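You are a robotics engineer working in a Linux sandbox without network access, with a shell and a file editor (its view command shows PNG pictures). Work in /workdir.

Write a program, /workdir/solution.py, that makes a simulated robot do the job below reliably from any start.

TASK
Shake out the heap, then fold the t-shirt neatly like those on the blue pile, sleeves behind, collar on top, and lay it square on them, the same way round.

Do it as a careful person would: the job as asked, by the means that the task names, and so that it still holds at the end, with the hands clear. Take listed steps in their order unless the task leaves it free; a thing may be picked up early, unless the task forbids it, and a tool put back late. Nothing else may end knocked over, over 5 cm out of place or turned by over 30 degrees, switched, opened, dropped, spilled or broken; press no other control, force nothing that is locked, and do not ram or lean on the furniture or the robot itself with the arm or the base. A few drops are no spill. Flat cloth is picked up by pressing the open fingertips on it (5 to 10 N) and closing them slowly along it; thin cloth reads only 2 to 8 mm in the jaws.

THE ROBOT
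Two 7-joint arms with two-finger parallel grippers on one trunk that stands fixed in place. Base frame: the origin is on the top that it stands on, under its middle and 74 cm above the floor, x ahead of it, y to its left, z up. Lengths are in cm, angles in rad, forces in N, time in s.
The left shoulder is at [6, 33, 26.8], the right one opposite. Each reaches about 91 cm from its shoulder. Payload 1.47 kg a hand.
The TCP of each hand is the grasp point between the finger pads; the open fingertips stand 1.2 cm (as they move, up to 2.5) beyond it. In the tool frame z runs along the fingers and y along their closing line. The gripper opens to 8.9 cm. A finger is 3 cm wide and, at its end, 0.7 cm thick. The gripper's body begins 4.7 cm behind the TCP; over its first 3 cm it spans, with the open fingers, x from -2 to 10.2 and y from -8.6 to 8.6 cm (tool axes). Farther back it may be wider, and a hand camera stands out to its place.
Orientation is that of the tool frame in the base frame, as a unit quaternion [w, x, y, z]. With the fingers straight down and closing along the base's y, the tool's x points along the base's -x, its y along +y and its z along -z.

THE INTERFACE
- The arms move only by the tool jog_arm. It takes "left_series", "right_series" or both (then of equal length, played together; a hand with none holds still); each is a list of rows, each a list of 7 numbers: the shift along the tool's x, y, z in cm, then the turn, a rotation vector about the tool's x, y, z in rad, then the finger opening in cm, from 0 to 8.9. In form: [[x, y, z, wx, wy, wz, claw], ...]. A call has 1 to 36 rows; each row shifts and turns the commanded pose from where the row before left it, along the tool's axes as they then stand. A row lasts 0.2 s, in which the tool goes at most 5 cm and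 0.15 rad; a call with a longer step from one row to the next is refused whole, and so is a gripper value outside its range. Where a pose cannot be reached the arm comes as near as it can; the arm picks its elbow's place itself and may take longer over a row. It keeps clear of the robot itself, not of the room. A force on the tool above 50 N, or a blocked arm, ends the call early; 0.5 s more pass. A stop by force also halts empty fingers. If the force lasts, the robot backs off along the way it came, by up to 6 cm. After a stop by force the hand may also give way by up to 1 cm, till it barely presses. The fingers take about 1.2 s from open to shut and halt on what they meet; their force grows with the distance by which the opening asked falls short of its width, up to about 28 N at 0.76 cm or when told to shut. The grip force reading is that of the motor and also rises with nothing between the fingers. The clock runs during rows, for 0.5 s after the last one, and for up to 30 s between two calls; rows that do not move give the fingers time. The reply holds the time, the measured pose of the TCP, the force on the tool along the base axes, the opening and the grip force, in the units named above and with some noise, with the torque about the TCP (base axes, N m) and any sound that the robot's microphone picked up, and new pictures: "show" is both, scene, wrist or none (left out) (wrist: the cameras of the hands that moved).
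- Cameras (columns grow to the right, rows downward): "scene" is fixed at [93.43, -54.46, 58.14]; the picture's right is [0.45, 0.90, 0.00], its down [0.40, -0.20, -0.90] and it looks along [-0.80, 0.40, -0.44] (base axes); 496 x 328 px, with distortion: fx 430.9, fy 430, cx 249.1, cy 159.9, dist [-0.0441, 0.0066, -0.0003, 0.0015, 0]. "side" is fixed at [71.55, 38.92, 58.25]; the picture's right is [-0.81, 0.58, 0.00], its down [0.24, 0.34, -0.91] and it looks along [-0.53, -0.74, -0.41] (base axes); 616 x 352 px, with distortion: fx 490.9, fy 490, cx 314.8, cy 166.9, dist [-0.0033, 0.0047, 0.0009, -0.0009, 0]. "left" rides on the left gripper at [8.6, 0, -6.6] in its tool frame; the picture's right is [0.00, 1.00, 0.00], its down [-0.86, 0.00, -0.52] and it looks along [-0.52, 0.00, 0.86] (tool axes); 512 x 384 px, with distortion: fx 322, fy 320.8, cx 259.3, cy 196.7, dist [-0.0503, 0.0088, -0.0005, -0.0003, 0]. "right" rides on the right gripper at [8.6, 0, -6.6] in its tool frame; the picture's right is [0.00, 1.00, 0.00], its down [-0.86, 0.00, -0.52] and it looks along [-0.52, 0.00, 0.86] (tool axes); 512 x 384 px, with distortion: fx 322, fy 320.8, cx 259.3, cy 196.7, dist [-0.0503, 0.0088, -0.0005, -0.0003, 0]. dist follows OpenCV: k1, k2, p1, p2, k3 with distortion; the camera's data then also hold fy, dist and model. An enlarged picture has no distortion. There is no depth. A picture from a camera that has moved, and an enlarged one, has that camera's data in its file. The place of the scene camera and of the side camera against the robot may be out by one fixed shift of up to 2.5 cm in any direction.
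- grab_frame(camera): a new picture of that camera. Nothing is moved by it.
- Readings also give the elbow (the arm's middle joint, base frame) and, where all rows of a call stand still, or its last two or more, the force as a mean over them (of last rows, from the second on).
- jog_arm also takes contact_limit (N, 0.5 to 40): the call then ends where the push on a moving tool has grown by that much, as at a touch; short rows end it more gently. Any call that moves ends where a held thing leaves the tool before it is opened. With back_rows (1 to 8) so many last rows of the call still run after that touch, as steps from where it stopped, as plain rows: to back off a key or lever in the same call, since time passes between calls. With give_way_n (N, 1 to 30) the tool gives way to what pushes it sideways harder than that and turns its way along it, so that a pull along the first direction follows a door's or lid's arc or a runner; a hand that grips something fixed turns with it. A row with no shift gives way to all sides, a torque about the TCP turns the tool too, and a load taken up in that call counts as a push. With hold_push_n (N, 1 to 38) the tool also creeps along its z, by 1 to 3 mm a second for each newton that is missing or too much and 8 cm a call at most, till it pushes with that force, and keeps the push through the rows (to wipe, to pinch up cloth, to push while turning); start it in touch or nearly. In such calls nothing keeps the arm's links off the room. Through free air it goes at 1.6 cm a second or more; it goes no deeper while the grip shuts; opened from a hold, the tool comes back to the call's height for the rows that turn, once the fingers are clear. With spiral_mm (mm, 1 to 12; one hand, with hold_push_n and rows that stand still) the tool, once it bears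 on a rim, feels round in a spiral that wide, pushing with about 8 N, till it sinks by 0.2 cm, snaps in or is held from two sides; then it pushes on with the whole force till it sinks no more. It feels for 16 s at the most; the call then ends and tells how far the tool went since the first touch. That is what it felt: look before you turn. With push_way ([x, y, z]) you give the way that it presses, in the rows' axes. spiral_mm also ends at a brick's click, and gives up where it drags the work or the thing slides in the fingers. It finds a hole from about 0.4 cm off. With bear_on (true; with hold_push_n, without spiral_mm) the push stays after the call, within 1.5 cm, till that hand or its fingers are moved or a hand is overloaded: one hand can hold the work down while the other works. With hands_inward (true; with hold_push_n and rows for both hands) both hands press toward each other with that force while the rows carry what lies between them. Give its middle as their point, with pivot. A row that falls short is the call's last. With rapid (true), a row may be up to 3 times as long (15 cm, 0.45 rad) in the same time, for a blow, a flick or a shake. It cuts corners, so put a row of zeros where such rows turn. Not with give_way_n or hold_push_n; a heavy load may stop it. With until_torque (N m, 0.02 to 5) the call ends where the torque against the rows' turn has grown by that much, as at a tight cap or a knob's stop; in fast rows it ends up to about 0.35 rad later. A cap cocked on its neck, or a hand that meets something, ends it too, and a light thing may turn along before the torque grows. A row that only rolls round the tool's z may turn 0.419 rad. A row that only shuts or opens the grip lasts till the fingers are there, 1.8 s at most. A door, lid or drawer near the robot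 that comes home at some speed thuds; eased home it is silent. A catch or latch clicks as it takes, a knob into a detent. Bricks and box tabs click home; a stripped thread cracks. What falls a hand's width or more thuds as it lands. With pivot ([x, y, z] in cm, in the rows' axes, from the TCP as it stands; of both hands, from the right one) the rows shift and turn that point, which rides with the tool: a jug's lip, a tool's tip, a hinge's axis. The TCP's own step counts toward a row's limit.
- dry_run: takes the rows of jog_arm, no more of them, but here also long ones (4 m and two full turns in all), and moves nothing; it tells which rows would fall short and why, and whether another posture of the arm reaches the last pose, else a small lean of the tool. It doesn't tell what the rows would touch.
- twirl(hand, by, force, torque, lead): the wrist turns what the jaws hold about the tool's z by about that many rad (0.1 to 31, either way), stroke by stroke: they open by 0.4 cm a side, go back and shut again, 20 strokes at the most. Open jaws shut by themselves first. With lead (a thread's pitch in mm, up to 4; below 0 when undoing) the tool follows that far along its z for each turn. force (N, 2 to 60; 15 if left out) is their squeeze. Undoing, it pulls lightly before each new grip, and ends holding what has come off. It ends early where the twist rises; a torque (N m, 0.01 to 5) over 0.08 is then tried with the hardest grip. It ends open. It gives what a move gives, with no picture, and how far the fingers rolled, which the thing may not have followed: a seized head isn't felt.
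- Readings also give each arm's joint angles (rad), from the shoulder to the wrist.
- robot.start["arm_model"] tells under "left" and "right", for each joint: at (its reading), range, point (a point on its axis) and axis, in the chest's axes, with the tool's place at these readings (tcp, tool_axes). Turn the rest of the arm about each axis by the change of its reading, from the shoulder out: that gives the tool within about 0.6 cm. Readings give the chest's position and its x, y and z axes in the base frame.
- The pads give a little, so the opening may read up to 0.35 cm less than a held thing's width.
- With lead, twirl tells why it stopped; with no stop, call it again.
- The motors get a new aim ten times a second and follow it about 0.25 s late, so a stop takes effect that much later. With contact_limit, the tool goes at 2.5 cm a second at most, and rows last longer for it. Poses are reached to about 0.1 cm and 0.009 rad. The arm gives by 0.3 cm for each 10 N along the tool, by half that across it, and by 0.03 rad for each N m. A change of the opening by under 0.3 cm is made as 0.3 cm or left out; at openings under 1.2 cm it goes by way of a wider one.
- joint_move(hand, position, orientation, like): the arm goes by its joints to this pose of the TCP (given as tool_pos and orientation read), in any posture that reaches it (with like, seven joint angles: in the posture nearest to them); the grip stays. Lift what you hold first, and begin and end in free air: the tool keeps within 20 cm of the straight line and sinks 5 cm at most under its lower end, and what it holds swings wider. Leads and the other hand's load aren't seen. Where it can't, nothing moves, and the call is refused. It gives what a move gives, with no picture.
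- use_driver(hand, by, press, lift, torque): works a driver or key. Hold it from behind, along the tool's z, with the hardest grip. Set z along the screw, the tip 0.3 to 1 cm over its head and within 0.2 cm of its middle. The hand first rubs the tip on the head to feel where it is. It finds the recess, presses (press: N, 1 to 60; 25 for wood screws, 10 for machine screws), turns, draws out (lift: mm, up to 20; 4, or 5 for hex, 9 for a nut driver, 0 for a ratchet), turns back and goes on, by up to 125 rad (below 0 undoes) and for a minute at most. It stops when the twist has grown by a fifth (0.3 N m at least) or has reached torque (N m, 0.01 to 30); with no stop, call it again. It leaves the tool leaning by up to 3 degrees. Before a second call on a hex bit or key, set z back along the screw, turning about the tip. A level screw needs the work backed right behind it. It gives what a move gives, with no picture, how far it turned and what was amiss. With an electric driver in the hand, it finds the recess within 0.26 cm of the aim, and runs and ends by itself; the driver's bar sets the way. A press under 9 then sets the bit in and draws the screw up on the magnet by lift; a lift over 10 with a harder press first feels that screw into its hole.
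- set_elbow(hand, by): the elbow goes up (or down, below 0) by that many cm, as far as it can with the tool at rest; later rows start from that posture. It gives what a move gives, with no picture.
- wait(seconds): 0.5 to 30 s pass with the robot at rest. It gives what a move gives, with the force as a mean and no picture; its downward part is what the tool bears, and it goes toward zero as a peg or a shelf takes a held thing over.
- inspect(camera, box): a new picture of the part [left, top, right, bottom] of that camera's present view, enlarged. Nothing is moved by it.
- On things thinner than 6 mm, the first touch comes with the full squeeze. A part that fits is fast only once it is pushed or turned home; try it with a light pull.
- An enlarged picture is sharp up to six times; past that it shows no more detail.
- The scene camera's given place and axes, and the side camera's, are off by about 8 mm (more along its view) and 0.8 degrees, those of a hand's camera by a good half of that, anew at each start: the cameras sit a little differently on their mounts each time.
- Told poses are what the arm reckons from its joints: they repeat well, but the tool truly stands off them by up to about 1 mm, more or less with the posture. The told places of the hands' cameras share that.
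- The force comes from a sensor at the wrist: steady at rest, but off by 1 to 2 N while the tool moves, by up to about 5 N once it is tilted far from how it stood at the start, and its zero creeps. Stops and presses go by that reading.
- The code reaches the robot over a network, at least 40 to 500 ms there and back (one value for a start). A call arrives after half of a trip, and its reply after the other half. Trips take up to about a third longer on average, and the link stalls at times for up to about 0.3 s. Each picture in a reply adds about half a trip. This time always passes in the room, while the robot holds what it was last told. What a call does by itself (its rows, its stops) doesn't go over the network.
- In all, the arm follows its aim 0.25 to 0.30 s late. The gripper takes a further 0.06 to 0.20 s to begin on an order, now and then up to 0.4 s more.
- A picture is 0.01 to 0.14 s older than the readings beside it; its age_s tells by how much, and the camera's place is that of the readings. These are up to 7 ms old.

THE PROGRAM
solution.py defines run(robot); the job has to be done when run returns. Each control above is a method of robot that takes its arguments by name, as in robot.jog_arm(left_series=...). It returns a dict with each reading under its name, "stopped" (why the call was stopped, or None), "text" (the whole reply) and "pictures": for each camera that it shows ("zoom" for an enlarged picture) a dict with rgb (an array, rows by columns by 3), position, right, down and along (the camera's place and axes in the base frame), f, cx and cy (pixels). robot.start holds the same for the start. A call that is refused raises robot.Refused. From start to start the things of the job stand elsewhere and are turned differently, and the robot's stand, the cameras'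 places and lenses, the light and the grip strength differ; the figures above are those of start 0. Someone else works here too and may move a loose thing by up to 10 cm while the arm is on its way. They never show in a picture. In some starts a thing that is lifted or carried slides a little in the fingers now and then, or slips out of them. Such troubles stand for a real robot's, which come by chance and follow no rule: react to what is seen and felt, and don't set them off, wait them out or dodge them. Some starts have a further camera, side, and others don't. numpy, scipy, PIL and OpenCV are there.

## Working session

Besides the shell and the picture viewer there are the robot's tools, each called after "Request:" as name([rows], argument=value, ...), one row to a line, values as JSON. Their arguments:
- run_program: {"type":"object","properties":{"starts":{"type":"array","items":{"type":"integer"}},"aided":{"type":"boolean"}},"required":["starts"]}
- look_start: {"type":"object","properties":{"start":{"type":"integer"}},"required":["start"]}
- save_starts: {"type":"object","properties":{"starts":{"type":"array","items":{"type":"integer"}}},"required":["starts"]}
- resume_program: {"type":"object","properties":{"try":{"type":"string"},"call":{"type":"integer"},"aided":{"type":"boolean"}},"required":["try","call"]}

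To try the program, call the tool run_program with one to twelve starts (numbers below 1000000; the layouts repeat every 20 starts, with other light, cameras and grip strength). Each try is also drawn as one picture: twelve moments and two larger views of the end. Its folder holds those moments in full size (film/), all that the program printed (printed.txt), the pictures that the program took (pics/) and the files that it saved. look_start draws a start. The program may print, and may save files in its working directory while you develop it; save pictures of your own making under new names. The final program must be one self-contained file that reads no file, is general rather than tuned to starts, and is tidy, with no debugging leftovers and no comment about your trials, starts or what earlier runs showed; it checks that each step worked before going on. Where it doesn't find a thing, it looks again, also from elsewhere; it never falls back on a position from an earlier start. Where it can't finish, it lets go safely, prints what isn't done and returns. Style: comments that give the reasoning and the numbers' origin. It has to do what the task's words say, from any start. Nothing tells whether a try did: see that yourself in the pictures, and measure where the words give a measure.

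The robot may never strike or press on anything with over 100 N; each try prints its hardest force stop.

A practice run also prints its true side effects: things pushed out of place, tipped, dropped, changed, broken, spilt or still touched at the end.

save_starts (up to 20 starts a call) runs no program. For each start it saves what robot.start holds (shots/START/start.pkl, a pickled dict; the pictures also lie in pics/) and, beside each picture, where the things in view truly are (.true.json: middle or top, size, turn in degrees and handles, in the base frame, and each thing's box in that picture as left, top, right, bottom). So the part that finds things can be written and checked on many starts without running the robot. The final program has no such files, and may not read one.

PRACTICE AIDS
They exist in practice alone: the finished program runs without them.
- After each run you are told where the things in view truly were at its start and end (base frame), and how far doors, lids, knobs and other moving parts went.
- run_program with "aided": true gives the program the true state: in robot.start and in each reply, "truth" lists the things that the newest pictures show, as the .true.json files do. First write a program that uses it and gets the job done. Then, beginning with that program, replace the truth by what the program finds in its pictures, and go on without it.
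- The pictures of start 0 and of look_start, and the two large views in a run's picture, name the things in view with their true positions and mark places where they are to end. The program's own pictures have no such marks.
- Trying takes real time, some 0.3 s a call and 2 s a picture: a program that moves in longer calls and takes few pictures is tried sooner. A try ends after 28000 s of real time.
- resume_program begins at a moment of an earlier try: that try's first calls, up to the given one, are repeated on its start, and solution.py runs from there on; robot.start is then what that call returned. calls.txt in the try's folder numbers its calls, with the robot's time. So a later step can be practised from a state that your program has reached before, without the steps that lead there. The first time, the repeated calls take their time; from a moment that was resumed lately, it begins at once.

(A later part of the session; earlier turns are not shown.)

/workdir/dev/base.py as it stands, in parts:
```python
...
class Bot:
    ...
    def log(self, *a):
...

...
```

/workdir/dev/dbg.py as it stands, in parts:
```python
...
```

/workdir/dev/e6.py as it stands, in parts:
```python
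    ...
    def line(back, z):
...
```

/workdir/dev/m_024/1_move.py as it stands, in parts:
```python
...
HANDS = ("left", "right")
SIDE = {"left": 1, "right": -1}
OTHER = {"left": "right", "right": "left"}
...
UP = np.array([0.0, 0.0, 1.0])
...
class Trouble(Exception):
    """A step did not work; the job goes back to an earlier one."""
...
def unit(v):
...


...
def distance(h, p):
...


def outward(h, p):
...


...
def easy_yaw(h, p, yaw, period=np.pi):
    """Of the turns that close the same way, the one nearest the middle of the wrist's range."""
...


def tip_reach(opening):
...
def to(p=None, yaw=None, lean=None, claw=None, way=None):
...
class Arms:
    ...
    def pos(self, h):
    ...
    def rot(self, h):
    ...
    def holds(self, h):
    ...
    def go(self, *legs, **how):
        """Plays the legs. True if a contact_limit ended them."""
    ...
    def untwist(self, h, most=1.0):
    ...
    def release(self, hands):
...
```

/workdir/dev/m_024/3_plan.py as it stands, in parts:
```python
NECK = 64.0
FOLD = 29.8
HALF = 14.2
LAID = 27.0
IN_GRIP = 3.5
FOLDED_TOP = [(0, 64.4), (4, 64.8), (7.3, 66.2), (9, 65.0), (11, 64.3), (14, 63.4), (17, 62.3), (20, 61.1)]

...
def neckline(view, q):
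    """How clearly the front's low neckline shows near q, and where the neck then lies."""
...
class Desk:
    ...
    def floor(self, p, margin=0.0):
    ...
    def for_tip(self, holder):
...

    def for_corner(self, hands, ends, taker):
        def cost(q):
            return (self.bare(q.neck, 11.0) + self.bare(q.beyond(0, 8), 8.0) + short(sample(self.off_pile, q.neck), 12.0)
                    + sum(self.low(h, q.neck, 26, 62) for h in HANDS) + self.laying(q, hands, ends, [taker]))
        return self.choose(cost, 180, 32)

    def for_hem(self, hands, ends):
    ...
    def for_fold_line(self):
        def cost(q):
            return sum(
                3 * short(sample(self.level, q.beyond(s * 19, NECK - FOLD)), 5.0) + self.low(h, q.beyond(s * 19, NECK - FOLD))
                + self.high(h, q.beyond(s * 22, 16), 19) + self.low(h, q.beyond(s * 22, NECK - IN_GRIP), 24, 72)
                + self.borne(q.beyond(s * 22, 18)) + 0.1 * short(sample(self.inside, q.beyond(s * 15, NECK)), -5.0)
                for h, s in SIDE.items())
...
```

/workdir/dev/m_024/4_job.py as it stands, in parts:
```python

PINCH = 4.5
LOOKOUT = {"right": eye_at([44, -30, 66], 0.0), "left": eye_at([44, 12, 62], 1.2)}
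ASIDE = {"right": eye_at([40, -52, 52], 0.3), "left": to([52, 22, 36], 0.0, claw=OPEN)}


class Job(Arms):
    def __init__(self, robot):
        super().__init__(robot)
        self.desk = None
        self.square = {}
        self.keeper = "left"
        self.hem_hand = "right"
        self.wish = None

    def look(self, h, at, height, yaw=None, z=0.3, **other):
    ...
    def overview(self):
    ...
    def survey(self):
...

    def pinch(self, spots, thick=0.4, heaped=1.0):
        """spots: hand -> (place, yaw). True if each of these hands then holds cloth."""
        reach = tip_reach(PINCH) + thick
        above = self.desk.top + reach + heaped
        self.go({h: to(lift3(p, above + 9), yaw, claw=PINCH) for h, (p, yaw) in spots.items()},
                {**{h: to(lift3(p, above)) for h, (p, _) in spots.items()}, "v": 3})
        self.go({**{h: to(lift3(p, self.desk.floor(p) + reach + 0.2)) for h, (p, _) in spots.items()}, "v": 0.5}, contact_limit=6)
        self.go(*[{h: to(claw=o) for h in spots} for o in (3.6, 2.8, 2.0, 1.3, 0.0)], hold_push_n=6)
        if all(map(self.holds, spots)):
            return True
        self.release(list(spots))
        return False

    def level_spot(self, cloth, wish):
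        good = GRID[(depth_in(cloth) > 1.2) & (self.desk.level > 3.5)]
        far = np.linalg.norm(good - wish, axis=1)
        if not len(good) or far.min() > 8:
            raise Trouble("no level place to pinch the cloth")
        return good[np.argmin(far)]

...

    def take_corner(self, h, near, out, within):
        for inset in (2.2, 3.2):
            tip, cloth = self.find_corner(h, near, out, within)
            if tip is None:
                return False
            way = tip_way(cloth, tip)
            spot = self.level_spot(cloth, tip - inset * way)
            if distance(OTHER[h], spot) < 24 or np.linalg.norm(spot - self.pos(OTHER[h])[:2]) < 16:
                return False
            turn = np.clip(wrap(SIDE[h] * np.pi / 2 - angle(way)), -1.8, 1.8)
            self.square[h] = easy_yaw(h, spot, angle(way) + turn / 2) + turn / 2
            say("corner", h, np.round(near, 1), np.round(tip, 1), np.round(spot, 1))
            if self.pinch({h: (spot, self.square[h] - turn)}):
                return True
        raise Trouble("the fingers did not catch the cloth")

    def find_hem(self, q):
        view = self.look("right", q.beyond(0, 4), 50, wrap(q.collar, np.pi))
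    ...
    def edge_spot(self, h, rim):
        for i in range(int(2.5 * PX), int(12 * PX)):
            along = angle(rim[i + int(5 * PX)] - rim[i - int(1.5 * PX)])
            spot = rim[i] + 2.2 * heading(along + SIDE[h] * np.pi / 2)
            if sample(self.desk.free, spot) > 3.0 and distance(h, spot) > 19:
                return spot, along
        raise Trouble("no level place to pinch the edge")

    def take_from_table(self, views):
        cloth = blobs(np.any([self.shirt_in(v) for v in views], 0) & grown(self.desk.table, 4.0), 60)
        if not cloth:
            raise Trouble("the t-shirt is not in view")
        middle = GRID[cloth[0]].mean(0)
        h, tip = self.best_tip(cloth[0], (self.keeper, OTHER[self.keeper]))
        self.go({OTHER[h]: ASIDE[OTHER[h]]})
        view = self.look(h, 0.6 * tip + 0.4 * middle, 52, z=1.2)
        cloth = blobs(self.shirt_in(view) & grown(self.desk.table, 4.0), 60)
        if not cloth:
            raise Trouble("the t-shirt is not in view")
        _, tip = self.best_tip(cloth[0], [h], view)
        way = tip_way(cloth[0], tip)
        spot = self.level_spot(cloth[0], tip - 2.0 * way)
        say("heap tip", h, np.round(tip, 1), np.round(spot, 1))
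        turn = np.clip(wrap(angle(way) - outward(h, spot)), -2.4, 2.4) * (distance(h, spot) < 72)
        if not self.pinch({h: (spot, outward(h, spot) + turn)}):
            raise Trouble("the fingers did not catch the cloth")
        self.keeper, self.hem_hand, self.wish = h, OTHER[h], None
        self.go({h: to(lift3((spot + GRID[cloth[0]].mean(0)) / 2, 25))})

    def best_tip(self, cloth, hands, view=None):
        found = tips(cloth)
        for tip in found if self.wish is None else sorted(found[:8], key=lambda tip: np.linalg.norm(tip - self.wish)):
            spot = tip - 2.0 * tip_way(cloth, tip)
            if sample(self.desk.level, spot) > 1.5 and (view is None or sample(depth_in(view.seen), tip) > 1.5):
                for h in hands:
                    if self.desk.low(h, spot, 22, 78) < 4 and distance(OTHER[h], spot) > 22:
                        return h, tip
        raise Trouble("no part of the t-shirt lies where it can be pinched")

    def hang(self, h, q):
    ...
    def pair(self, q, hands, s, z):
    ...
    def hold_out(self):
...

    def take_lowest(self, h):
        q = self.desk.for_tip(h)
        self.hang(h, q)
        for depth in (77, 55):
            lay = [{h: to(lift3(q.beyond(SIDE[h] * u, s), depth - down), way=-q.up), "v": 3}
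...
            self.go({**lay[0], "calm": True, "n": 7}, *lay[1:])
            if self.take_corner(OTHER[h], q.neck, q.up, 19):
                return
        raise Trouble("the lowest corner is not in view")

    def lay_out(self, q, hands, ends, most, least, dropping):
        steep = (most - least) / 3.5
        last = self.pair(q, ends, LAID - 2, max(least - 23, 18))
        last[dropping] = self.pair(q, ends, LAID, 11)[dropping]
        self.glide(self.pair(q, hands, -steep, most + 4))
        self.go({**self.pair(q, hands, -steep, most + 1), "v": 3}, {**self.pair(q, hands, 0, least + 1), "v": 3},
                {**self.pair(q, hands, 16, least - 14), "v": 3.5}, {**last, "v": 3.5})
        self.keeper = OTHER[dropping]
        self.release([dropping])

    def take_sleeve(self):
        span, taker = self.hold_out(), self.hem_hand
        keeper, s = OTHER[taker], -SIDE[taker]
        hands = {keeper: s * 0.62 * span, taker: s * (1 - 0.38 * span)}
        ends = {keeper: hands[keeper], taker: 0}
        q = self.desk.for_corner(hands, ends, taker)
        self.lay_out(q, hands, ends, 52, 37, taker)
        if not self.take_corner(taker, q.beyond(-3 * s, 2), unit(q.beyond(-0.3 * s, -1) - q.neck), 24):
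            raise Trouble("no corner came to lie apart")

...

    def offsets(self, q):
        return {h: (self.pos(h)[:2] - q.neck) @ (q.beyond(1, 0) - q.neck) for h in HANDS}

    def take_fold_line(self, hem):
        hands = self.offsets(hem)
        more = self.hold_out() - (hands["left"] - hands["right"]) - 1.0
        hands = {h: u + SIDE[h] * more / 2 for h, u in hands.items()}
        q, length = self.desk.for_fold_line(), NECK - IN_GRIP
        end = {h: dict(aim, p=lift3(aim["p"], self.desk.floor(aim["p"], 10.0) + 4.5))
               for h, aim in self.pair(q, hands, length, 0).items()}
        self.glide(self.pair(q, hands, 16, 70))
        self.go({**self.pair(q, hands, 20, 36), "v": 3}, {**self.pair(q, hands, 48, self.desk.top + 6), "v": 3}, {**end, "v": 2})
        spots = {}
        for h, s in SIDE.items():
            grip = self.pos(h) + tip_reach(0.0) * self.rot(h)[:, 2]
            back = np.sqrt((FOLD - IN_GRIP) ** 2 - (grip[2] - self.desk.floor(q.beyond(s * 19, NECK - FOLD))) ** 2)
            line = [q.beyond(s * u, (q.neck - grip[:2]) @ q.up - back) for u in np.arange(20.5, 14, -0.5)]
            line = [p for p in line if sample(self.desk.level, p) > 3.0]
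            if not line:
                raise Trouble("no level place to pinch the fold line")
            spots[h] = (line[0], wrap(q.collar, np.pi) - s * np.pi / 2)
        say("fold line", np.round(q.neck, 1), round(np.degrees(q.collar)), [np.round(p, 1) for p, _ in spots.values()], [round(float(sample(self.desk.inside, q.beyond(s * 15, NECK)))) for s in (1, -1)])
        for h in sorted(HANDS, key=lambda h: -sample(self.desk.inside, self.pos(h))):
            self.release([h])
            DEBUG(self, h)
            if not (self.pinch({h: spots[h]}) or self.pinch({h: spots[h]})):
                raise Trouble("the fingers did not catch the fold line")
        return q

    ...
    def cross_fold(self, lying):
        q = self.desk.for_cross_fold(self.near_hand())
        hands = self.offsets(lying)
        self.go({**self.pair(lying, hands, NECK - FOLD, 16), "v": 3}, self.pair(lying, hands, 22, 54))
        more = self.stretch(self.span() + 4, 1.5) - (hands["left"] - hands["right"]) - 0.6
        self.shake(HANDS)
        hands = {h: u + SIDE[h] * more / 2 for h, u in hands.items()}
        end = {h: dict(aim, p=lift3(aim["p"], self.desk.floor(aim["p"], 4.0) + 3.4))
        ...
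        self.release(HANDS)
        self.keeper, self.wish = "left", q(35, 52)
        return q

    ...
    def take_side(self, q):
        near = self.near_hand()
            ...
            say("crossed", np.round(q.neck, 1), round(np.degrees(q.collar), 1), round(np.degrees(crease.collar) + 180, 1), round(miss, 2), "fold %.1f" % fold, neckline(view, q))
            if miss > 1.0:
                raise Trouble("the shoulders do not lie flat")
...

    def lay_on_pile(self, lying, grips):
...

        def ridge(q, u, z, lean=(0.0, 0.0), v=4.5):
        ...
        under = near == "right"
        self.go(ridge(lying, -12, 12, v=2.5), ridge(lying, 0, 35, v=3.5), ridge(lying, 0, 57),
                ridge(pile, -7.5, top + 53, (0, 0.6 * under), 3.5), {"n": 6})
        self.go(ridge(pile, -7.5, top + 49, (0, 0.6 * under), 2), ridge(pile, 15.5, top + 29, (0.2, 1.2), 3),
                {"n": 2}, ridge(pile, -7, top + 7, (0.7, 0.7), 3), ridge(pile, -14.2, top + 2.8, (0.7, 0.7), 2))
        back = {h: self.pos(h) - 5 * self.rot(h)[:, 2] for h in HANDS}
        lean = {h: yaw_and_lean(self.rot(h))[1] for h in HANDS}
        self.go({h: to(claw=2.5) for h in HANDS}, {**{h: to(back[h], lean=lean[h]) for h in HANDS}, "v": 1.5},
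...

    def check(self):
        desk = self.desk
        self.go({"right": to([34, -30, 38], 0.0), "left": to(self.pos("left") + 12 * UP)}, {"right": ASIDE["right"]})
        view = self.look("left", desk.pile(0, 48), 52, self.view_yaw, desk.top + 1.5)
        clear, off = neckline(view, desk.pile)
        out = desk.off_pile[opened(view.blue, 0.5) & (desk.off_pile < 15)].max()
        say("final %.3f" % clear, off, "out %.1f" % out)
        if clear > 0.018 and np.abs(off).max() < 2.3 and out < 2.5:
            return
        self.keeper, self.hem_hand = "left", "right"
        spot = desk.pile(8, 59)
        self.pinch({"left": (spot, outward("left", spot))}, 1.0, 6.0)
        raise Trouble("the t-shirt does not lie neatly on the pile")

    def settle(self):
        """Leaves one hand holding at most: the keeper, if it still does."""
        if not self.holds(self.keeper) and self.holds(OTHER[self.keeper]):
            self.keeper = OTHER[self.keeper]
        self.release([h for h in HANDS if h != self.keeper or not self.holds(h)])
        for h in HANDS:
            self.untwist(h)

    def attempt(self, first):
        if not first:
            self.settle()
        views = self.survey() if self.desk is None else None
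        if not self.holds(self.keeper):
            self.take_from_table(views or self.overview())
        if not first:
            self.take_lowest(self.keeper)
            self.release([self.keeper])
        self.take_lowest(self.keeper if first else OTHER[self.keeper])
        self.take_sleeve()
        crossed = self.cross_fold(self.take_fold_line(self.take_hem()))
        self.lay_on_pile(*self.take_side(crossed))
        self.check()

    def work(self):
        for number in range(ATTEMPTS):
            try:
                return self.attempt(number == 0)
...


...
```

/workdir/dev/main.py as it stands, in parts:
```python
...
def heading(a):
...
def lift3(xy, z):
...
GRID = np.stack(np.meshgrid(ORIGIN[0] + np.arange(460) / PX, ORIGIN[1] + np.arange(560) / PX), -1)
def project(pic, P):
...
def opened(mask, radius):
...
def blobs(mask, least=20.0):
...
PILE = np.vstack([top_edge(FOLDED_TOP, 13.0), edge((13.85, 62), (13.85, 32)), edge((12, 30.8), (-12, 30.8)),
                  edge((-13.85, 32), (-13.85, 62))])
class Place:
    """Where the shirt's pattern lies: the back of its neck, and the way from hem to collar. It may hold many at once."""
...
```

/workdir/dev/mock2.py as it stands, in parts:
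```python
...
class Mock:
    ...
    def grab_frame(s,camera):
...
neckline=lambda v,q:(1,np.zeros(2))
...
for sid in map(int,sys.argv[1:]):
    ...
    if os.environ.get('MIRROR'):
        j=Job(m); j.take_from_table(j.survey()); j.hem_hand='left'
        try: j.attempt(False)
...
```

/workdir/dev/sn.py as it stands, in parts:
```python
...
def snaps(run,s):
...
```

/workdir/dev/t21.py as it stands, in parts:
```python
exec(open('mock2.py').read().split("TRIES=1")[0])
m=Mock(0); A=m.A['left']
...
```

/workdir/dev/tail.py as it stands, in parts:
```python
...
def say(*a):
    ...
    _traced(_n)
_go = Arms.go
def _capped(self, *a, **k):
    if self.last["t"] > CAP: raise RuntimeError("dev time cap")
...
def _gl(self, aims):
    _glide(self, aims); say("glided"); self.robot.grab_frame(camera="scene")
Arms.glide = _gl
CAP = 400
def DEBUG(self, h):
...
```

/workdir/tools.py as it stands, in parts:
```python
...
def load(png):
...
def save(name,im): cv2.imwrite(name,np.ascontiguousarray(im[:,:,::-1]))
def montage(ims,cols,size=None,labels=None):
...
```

View /workdir/v/o.jpg

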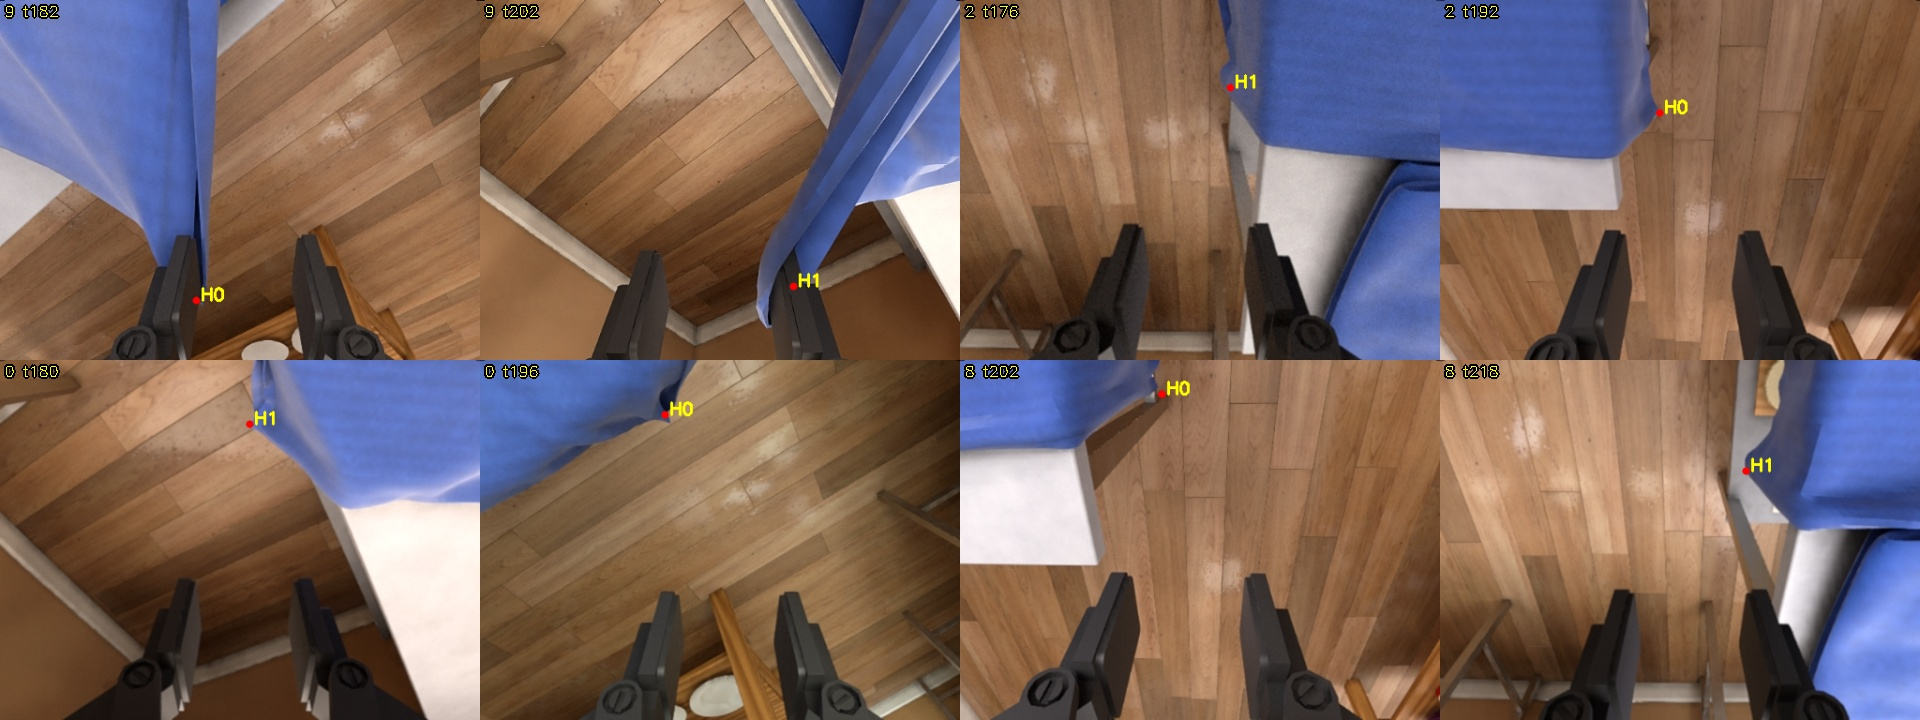

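```bash
cd /workdir/dev; python3 sn.py 4 480 024 2:313,349,378,389 14:346,379 15:323,333,363,402 2:53 14:64
```

```text
(no output)
```

View /workdir/v/o.jpg

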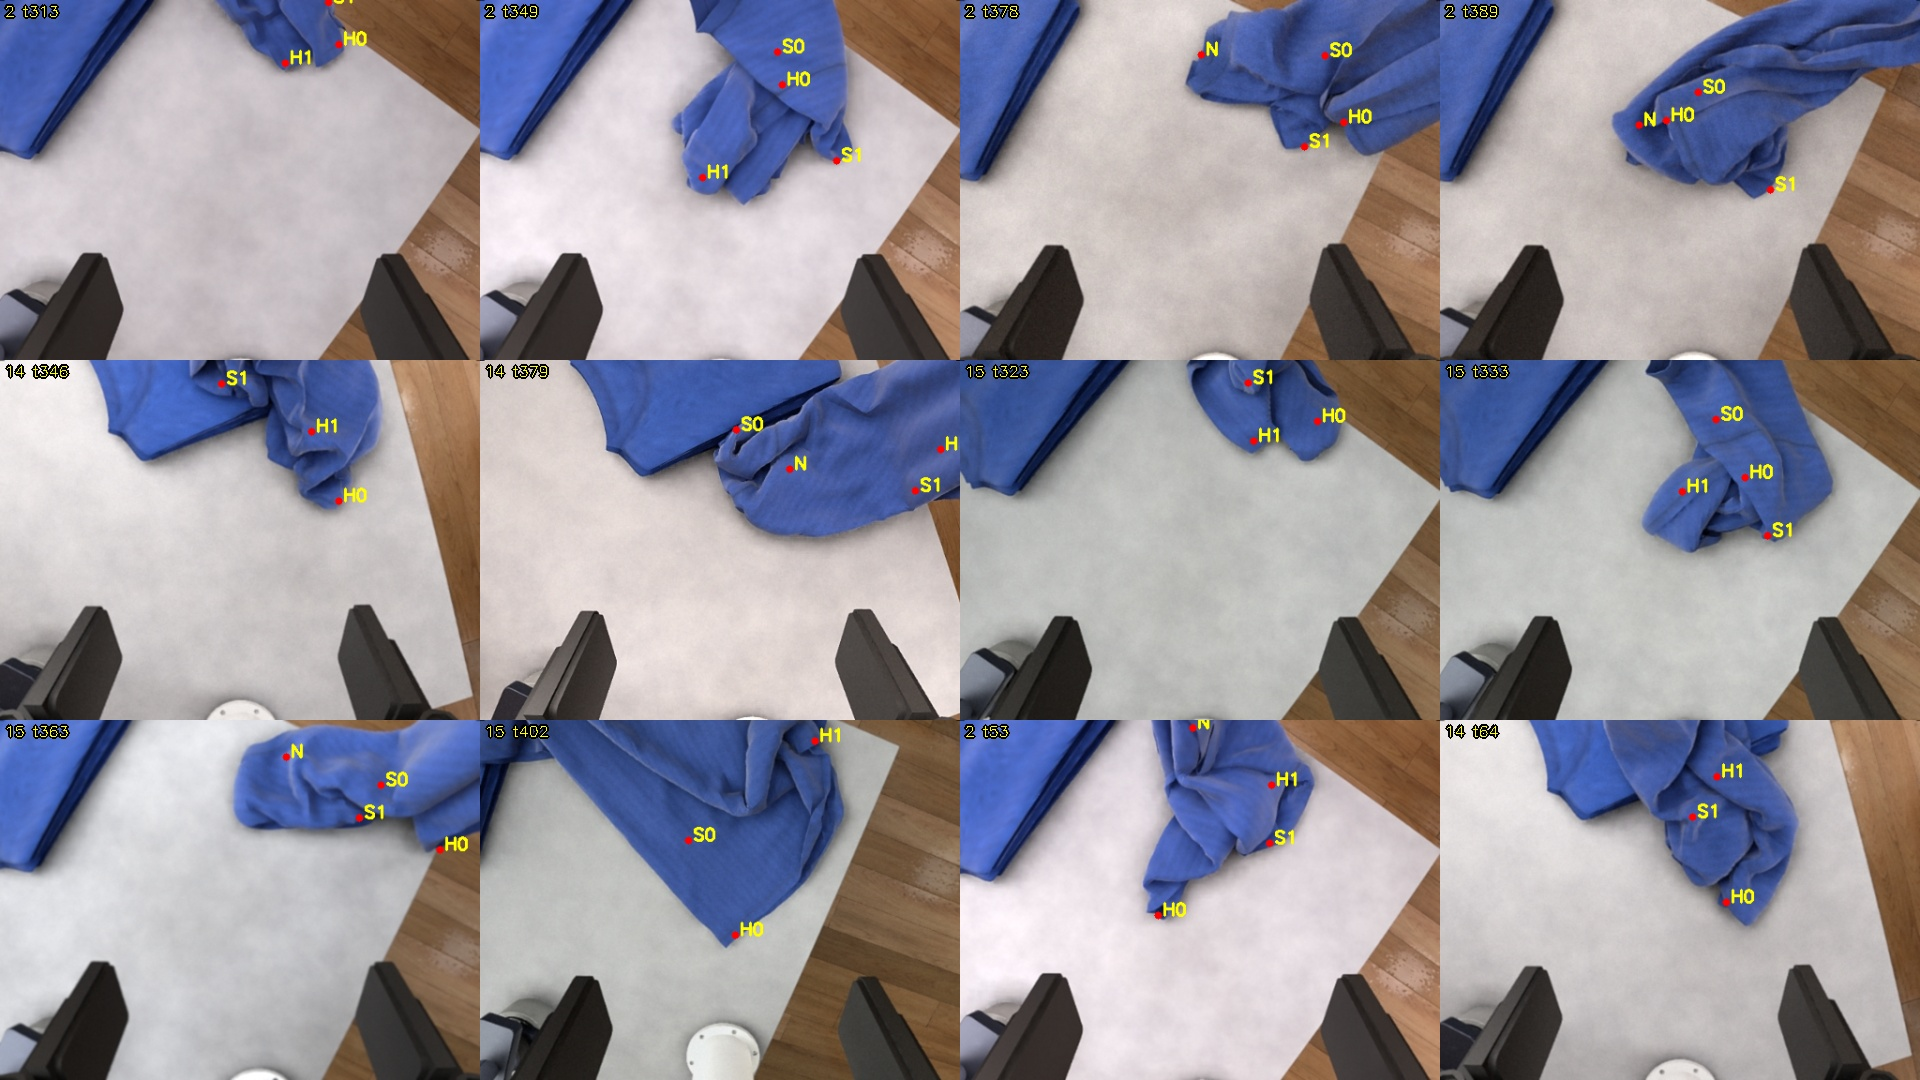

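```bash
cd /workdir/dev; cat dbg.py | head -40; cat > pk.py <<'EOF'
exec(open('/workdir/dev/sn.py').read().split("if __name__")[0])
# pk.py RUN:S ... : last package picture, in the pile's frame, with the pile's outline and +-2.5 cm
def pile_of(run,s):
    m=re.search(r'\] pile \[\s*(\S+)\s+(\S+?)\s*\] (\S+) (\S+)',open(f'/workdir/runs/{run}_start{s}/log.txt').read())
    x,y,a,top=map(float,m.groups()); a=np.radians(a+90); return Place(np.array([x,y])+15*heading(a),a),top
ims=[];labs=[]
for arg in sys.argv[1:]:
    run,s=arg.split(':'); q,top=pile_of(run,s)
    T=[float(m[1]) for m in re.finditer(r'\[t ([\d.]+) w \d+\] final',open(f'/workdir/runs/{run}_start{s}/log.txt').read())]
    for t in T:
        f=[f for tt,f,C in snaps(run,s) if abs(tt-t)<0.3][0]; p=load(f)
        u,v=np.meshgrid(np.arange(-22,22,0.1),np.arange(72,22,-0.1))
        at=project(p,lift3(q(u[...,None],v[...,None]),top+1.5)).astype(np.float32)
        im=cv2.remap(p['rgb'],at[...,0],at[...,1],cv2.INTER_CUBIC); im=np.clip((im.astype(float)-30)*1.35,0,255).astype(np.uint8)
        P=lambda a:np.round(np.c_[(a[:,0]+22)*10,(72-a[:,1])*10]).astype(np.int32)
        cv2.polylines(im,[P(PILE)],True,(255,255,0),1); cv2.line(im,(220,60),(220,100),(255,0,0),1)
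        cv2.polylines(im,[P(np.array([(-16.3,28.3),(16.3,28.3),(16.3,68.7),(-16.3,68.7)]))],True,(255,0,0),1)
        ims.append(im); labs.append(arg)
save('/workdir/v/o.jpg',montage(ims,min(4,len(ims)),(440,500),labs))
EOF
python3 pk.py 022:12 024:8 024:0 024:15 024:2 024:14
```

```text
import sys; sys.path.insert(0,'/workdir'); sys.path.insert(0,'/workdir/dev')
import tools, glob, pickle, json
from tools import load, save, montage
def disp(im):
    "map image -> display (x up, y left)"
    return np.ascontiguousarray(im.transpose(1,0,*range(2,im.ndim))[::-1,::-1])
def px(xy): return tuple(int(round(v)) for v in (np.asarray(xy)[:2]-ORIGIN)*PX)
def cont(im,mask,col):
    cv2.drawContours(im,cv2.findContours(mask.astype(np.uint8),cv2.RETR_LIST,cv2.CHAIN_APPROX_NONE)[0],-1,col,1)
def show(im): return tools.grid(disp(im),-20,95,-70,70)
def pics(run,cam): return sorted(glob.glob(f'/workdir/runs/{run}/pics/*_{cam}.png'))
```

View /workdir/v/o.jpg

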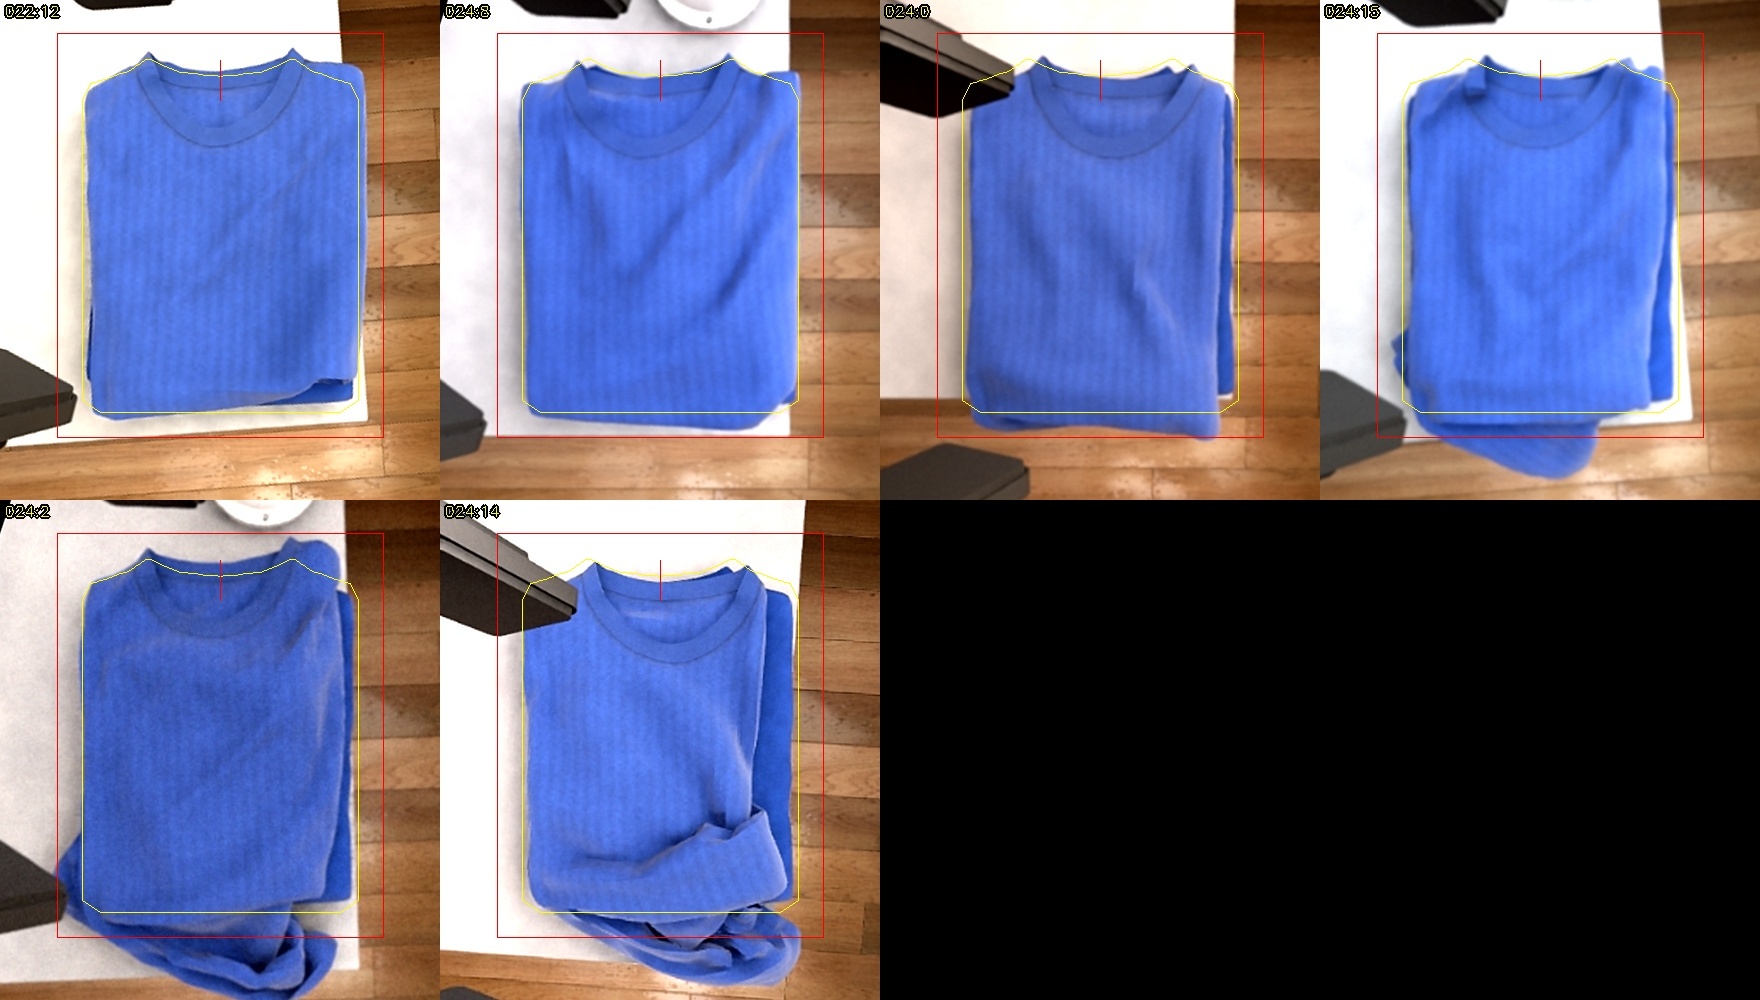

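```bash
cd /workdir/dev; python3 - <<'EOF'
def sub(f, a, b, n=1):
    s=open(f).read(); assert s.count(a)>=1, (f,a); open(f,'w').write(s.replace(a,b,n))
def between(f, a, b, new):
    s=open(f).read(); i=s.index(a); j=s.index(b,i); open(f,'w').write(s[:i]+new+s[j:])
M,P,J='m/1_move.py','m/3_plan.py','m/4_job.py'
sub(P,"IN_GRIP = 3.5\n","")
sub(P,"NECK - IN_GRIP","NECK - 4")
sub(P,"""    def for_corner(self, hands, ends, taker):""","""    def for_corner(self, hands, ends, taker):""")
sub(J,"PINCH = 4.5\n","PINCH = 4.5\nDEEP_PINCH = 7.0\nHEM_INSET = 3.2\nDEPTH = {\"sleeve\": 77.0, \"hem\": 68.0, \"body\": 62.0}\n")
sub(J,'''        self.hem_hand = "right"
        self.wish = None
''','''        self.grip = {}
        self.wish = None
        self.misses = 0
''')
between(J,"    def pinch(","    def level_spot",'''    def pinch(self, spots, part, wide=PINCH, heaped=1.4):
        """spots: hand -> (place, yaw). True if each of these hands then holds cloth."""
        reach = tip_reach(wide)
        above = self.desk.top + reach + heaped
        self.go({h: to(lift3(p, above + 9), yaw, claw=wide) for h, (p, yaw) in spots.items()},
                {**{h: to(lift3(p, above)) for h, (p, _) in spots.items()}, "v": 3})
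        self.go({**{h: to(lift3(p, self.desk.floor(p) + reach + 0.6 + 0.16 * (wide - PINCH))) for h, (p, _) in spots.items()}, "v": 0.5}, contact_limit=6)
        self.go(*[{h: to(claw=o) for h in spots} for o in (6.1, 5.2, 4.4, 3.6, 2.8, 2.0, 1.3, 0.0) if o < wide - 0.5], hold_push_n=6)
        self.grip.update({h: part for h in spots})
        if all(map(self.holds, spots)):
            return True
        self.release(list(spots))
        return False

''')
sub(J,"def take_corner(self, h, near, out, within):","def take_corner(self, h, part, near, out, within):")
sub(J,"if self.pinch({h: (spot, self.square[h] - turn)}):","if self.pinch({h: (spot, self.square[h] - turn)}, part):")
sub(J,"rim[i] + 2.2 * heading","rim[i] + HEM_INSET * heading")
sub(J,"if not self.pinch({h: (spot, outward(h, spot) + turn)}):",'if not self.pinch({h: (spot, outward(h, spot) + turn)}, "sleeve"):')
sub(J,"self.keeper, self.hem_hand, self.wish = h, OTHER[h], None","self.keeper, self.wish, self.misses = h, None, 0")
sub(J,"if self.desk.low(h, spot, 22, 78) < 4 and distance(OTHER[h], spot) > 22:",'if self.desk.low(h, spot, 21, 78) < 4 and distance(OTHER[h], spot) > 19 and (h == "left" or spot[1] < 0):')
between(J,"    def take_lowest(","    def lay_out(",'''    def take_lowest(self):
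        h = self.keeper
        q = self.desk.for_tip(h)
        self.hang(h, q)
        for depth in DEPTH[self.grip[h]] - np.array([0, 15]):
            lay = [{h: to(lift3(q.beyond(SIDE[h] * u, s), depth - down), way=-q.up), "v": 3}
                   for u, s, down in ((0, -4, -5), (0, 14, 13), (17, 26, 34))]
            self.go({**lay[0], "calm": True, "n": 7}, *lay[1:])
            if self.take_corner(OTHER[h], "body" if self.grip[h] == "hem" else "hem", q.neck, q.up, 19):
                return
            self.go({OTHER[h]: ASIDE[OTHER[h]]})
        raise Trouble("the lowest corner is not in view")

''')
between(J,"    def take_sleeve(","    def offsets(",'''    def take_partner(self):
        span, keeper = self.hold_out(), self.keeper
        taker, s, part = OTHER[keeper], SIDE[keeper], self.grip[keeper]
        share, lean = (0.62, -s) if part == "sleeve" else (0.38, s)
        hands = {keeper: s * share * span, taker: s * (1 - (1 - share) * span)}
        ends = {keeper: hands[keeper], taker: 0}
        q = self.desk.for_corner(hands, ends, taker)
        self.lay_out(q, hands, ends, 52, 37, taker)
        if not self.take_corner(taker, part, q.beyond(3 * lean, 2), unit(q.beyond(0.3 * lean, -1) - q.neck), 24):
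            raise Trouble("no corner came to lie apart")

    def take_hem(self, span):
        hands, ends = ({h: s * u for h, s in SIDE.items()} for u in ((span - 1) / 2, 17))
        q = self.desk.for_hem(hands, ends)
        self.lay_out(q, hands, ends, 57, 55, "right")
        hem, spots = self.find_hem(q)
        self.go({"left": self.pair(q, ends, LAID, 11)["left"], "v": 3.5})
        self.release(["left"])
        self.wish = q.beyond(ends["left"], LAID)
        for again in (False, True):
            self.go({"left": dict(ASIDE["left"], yaw=-np.pi / 2)})
            self.untwist("left")
            if again:
                hem, spots = self.find_hem(q)
            if self.pinch(spots, "hem"):
                self.square, self.wish = {h: -s * np.pi / 2 for h, s in SIDE.items()}, None
                return np.mean(list(self.offsets(hem).values()))
        raise Trouble("the fingers did not catch the hem")

    def shake_out(self):
        """From one hand's hold to both hands at the hem's corners. Gives their places along it and the length they have taken up."""
        self.misses += 1
        if self.grip[self.keeper] == "body" or self.grip[self.keeper] == "sleeve" and self.misses > 2:
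            self.take_lowest()
            self.release([self.keeper])
            self.keeper = OTHER[self.keeper]
        self.take_lowest()
        self.take_partner()
        span, middle, taken = self.hold_out(), 0.0, 3.0
        if span > 58:
            middle, taken = self.take_hem(span), HEM_INSET + 1.3
            width = self.span()
            span = self.hold_out()
        else:
            width = 43.0
            if self.grip[self.keeper] == "hem":
                self.keeper = OTHER[self.keeper]
        if not -1.0 < span - width < 5.5:
            raise Trouble("the hands do not hold the two ends of the hem")
        return {h: middle + s * (span - 1.0) / 2 for h, s in SIDE.items()}, taken

''')
between(J,"    def take_fold_line(","        end = {h: dict(aim",'''    def take_fold_line(self, hands, taken):
        q, length = self.desk.for_fold_line(), NECK - taken
''')
sub(J,"(FOLD - IN_GRIP) ** 2","(FOLD - taken) ** 2")
between(J,"            self.release([h])\n            DEBUG","                raise Trouble(\"the fingers did not catch the fold line",'''            back = self.pos(h) + lift3(3 * q.up, 0.0)
            self.go({h: to(back, claw=4.0), "n": 3}, {"n": 2}, {h: to(back + lift3(5 * q.up, 10.0), lean=0.6 * q.up), "v": 3}, {"n": 2})
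            DEBUG(self, h)
            if not any(self.pinch({h: spots[h]}, "body") for _ in range(2)):
''')
sub(J,'''        self.keeper, self.wish = "left", q(35, 52)''','''        self.keeper, self.wish = "right", q(-34, 54)''')
between(J,'''            if miss > 1.0:''','''        raise Trouble("the fingers did not catch the cloth")

    def lay_on_pile''','''            if miss > 0.6:
                raise Trouble("the shoulders do not lie flat")
            if neckline(view, q)[0] < 0.016:
                self.keeper = "left"
                raise Trouble("the back lies on top")
            if abs(fold - FOLD) > 2.3:
                raise Trouble("the cross fold is %.1f cm off" % abs(fold - FOLD))
            grips = {near: 55.5, OTHER[near]: fold + 2.2}
            if self.pinch({h: (q(-HALF, v), easy_yaw(h, q(-HALF, v), q.collar - np.pi, 2 * np.pi)) for h, v in grips.items()}, "body", DEEP_PINCH):
                self.wish = None
                return q, grips
''')
sub(J,'''        self.go(ridge(lying, -12, 12, v=2.5), ridge(lying, 0, 35, v=3.5), ridge(lying, 0, 57),
                ridge(pile, -7.5, top + 53, (0, 0.6 * under), 3.5), {"n": 6})
        self.go(ridge(pile, -7.5, top + 49, (0, 0.6 * under), 2), ridge(pile, 15.5, top + 29, (0.2, 1.2), 3),
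                {"n": 2}, ridge(pile, -7, top + 7, (0.7, 0.7), 3), ridge(pile, -14.2, top + 2.8, (0.7, 0.7), 2))
        back = {h: self.pos(h) - 5 * self.rot(h)[:, 2] for h in HANDS}''','''        self.go(ridge(lying, -12, 12, v=2.5), ridge(lying, 0, 35, v=3.5), ridge(lying, 0, 57),
                ridge(pile, -7.3, top + 52, (0, 0.6 * under), 3.5), {"n": 6})
        say("carried")
        self.go(ridge(pile, -7.3, top + 47.8, (0, 0.6 * under), 2), ridge(pile, 16.2, top + 28.1, (0.2, 1.2), 3),
                {"n": 2}, ridge(pile, -6.2, top + 6.3, (0.7, 0.7), 3), ridge(pile, -13.1, top + 2.8, (0.7, 0.7), 2))
        back = {h: self.pos(h) - 6 * self.rot(h)[:, 2] for h in HANDS}''')
between(J,"    def check(self):","    def work(self):",'''    def check(self):
        desk, pile = self.desk, self.desk.pile

        def sticks_out(view, where):
            return max((desk.off_pile[part & where].max(initial=0.0) for part in blobs(opened(view.blue, 0.5), 30)
                        if desk.off_pile[part].min() < 3.0), default=0.0)
        self.go({"right": to([34, -30, 38], 0.0), "left": to(self.pos("left") + 12 * UP)}, {"right": ASIDE["right"]})
        view = self.look("left", pile(0, 48), 52, self.view_yaw, desk.top + 1.5)
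        clear, off = neckline(view, pile)
        out = sticks_out(view, view.seen)
        say("final %.3f" % clear, off, "out %.1f" % out)
        if clear > 0.016 and np.abs(off).max() < 2.3 and out < 2.3:
            beyond = pile(0, 21)
            h = min(HANDS, key=lambda h: distance(h, beyond))
            view = self.look(h, beyond, 38, outward(h, beyond), 0.0, **{OTHER[h]: ASIDE[OTHER[h]]})
            say("beyond %.1f" % sticks_out(view, (GRID - pile(0, 34)) @ pile.up < 0))
            if sticks_out(view, (GRID - pile(0, 32)) @ pile.up < 0) < 2.8:
                return
            self.go({"right": ASIDE["right"]})
        self.keeper, spot = "left", pile(9, 60)
        self.pinch({"left": (spot, outward("left", spot))}, "body", heaped=6.0)
        raise Trouble("the t-shirt does not lie neatly on the pile")

    def settle(self):
        """Leaves one hand holding at most: the keeper, if it still does."""
        if not self.holds(self.keeper) and self.holds(OTHER[self.keeper]):
            self.keeper = OTHER[self.keeper]
        free = [h for h in HANDS if h != self.keeper or not self.holds(h)]
        low = [h for h in free if self.claw[h] == 0.0 or self.pos(h)[2] < 20]
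        if low:
            self.release(low)
        self.go({h: ASIDE[h] for h in free if self.keeper in free or h == "right" or self.pos("right")[1] < 0})
        for h in free:
            self.untwist(h)

    def attempt(self, first):
        if not first:
            self.settle()
        views = self.survey() if self.desk is None else None
        if not self.holds(self.keeper):
            self.take_from_table(views or self.overview())
        crossed = self.cross_fold(self.take_fold_line(*self.shake_out()))
        self.lay_on_pile(*self.take_side(crossed))
        self.check()

''')
sub(J,'''        self.go({h: ASIDE[h] for h in free if self.keeper in free or h == "right" or self.pos("right")[1] < 0})''','''        self.go({h: ASIDE[h] for h in free})''')
s=open('tail.py').read()
s=s.replace('_go = Arms.go\n','''_pinch = Job.pinch
def _pn(self, spots, part, *a, **k):
    out = _pinch(self, spots, part, *a, **k); say("pinched", part, *["%.2f" % self.last[h + "_opening"] for h in spots]); return out
Job.pinch = _pn
_go = Arms.go
''').replace("CAP = 400","CAP = 340").replace('''; say("glided"); self.robot.grab_frame(camera="scene")''','')
open('tail.py','w').write(s)
s=open('mock2.py').read()
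s=s.replace("j.hem_hand='left'","j.grip['left']='body'; SEQ[:]=[(65,0),(45,0),(45,0)]").replace("ATTEMPTS=1; SEQ=[(70,0)]+[(63,0),(43,0),(43,0)]","ATTEMPTS=1; SEQ=[(70,0)]+[(63,0),(43,0),(43,0)]")
open('mock2.py','w').write(s)
EOF
./mk tail.py; (python3 mock2.py 0 5 > /tmp/a 2>&1; MIRROR=1 python3 mock2.py 8 > /tmp/c 2>&1) & (python3 mock2.py 14 12 > /tmp/b 2>&1; MIRROR=1 python3 mock2.py 9 > /tmp/d 2>&1); wait; cat /tmp/a /tmp/b | grep -vE "lay_on_pile|hold_out"; echo MIRROR; cat /tmp/c /tmp/d | grep -v lay_on_pile
```

```text
0
   22 24 attempt/shake_out/take_partner/lay_out/call ik 0.0 0.0 pan 13 gap 32 pole 24 dq 0.15 j7 2.2 [49 21 18] [ 57 -21  11]
   38 17 attempt/shake_out/take_hem/pinch/call ik 0.0 0.0 pan 15 gap 27 pole 23 dq 0.17 j7 1.5 [27  8  7] [ 33 -34   7]
   44 15 attempt/take_fold_line/glide/call ik 0.0 0.0 pan 13 gap 31 pole 16 dq 0.08 j7 2.0 [22 14 70] [ 33 -27  70]
   calls 71 t 222
5
   2 7 attempt/survey/call ik 0.0 0 pan 12 gap 51 pole 32 dq 0.18 j7 1.9 [36 29 12] [ 40 -30  56]
   calls 71 t 224
14
   44 15 attempt/take_fold_line/glide/call ik 0.0 0.0 pan 15 gap 31 pole 17 dq 0.08 j7 2.2 [29 10 70] [ 26 -32  70]
   calls 71 t 222
12
   calls 71 t 223
MIRROR
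8
   2 7 survey/call ik 0.0 0 pan 11 gap 51 pole 32 dq 0.18 j7 1.9 [35 29 12] [ 40 -30  56]
   23 11 attempt/shake_out/take_lowest/take_corner/find_corner/look/call ik 0.0 0 pan 26 gap 14 pole 15 dq 0.20 j7 1.9 [ 31 -18  36] [ 57 -36  34]
   32 5 attempt/shake_out/take_partner/lay_out/release/call ik 0.0 0 pan 48 gap 13 pole 28 dq 0.06 j7 0.9 [ 55 -14  23] [ 49 -38  18]
   33 22 attempt/shake_out/take_partner/take_corner/find_corner/look/call ik 0.0 0 pan 38 gap 14 pole 12 dq 0.15 j7 2.2 [ 27 -16  36] [ 49 -38  18]
   calls 67 t 214
9
   14 31 attempt/shake_out/take_lowest/call ik 0.0 0 pan 24 gap 31 pole 12 dq 0.13 j7 1.3 [61 -8 28] [ 36 -53  42]
   28 36 attempt/shake_out/take_partner/hold_out/stretch/call ik 0.0 0.0 pan 16 gap 28 pole 15 dq 0.04 j7 2.4 [30  0 68] [ 30 -66  68]
   31 27 attempt/shake_out/take_partner/lay_out/call ik 0.0 0.0 pan 12 gap 15 pole 22 dq 0.20 j7 2.3 [ 56 -15  11] [ 60 -40  18]
   32 5 attempt/shake_out/take_partner/lay_out/release/call ik 0.0 0 pan 37 gap 14 pole 27 dq 0.06 j7 0.6 [ 56 -15  23] [ 60 -40  18]
   33 12 attempt/shake_out/take_partner/take_corner/find_corner/look/call ik 0.0 0 pan 32 gap 12 pole 12 dq 0.18 j7 1.4 [ 29 -24  36] [ 60 -40  18]
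   34 10 attempt/shake_out/take_partner/take_corner/pinch/call ik 0.0 0 pan 132 gap 13 pole 13 dq 0.10 j7 1.6 [ 35 -22   7] [ 60 -40  18]
   40 15 attempt/take_fold_line/glide/call ik 0.0 0.0 pan 14 gap 33 pole 15 dq 0.10 j7 2.3 [22 13 70] [ 28 -31  70]
   calls 67 t 211
```

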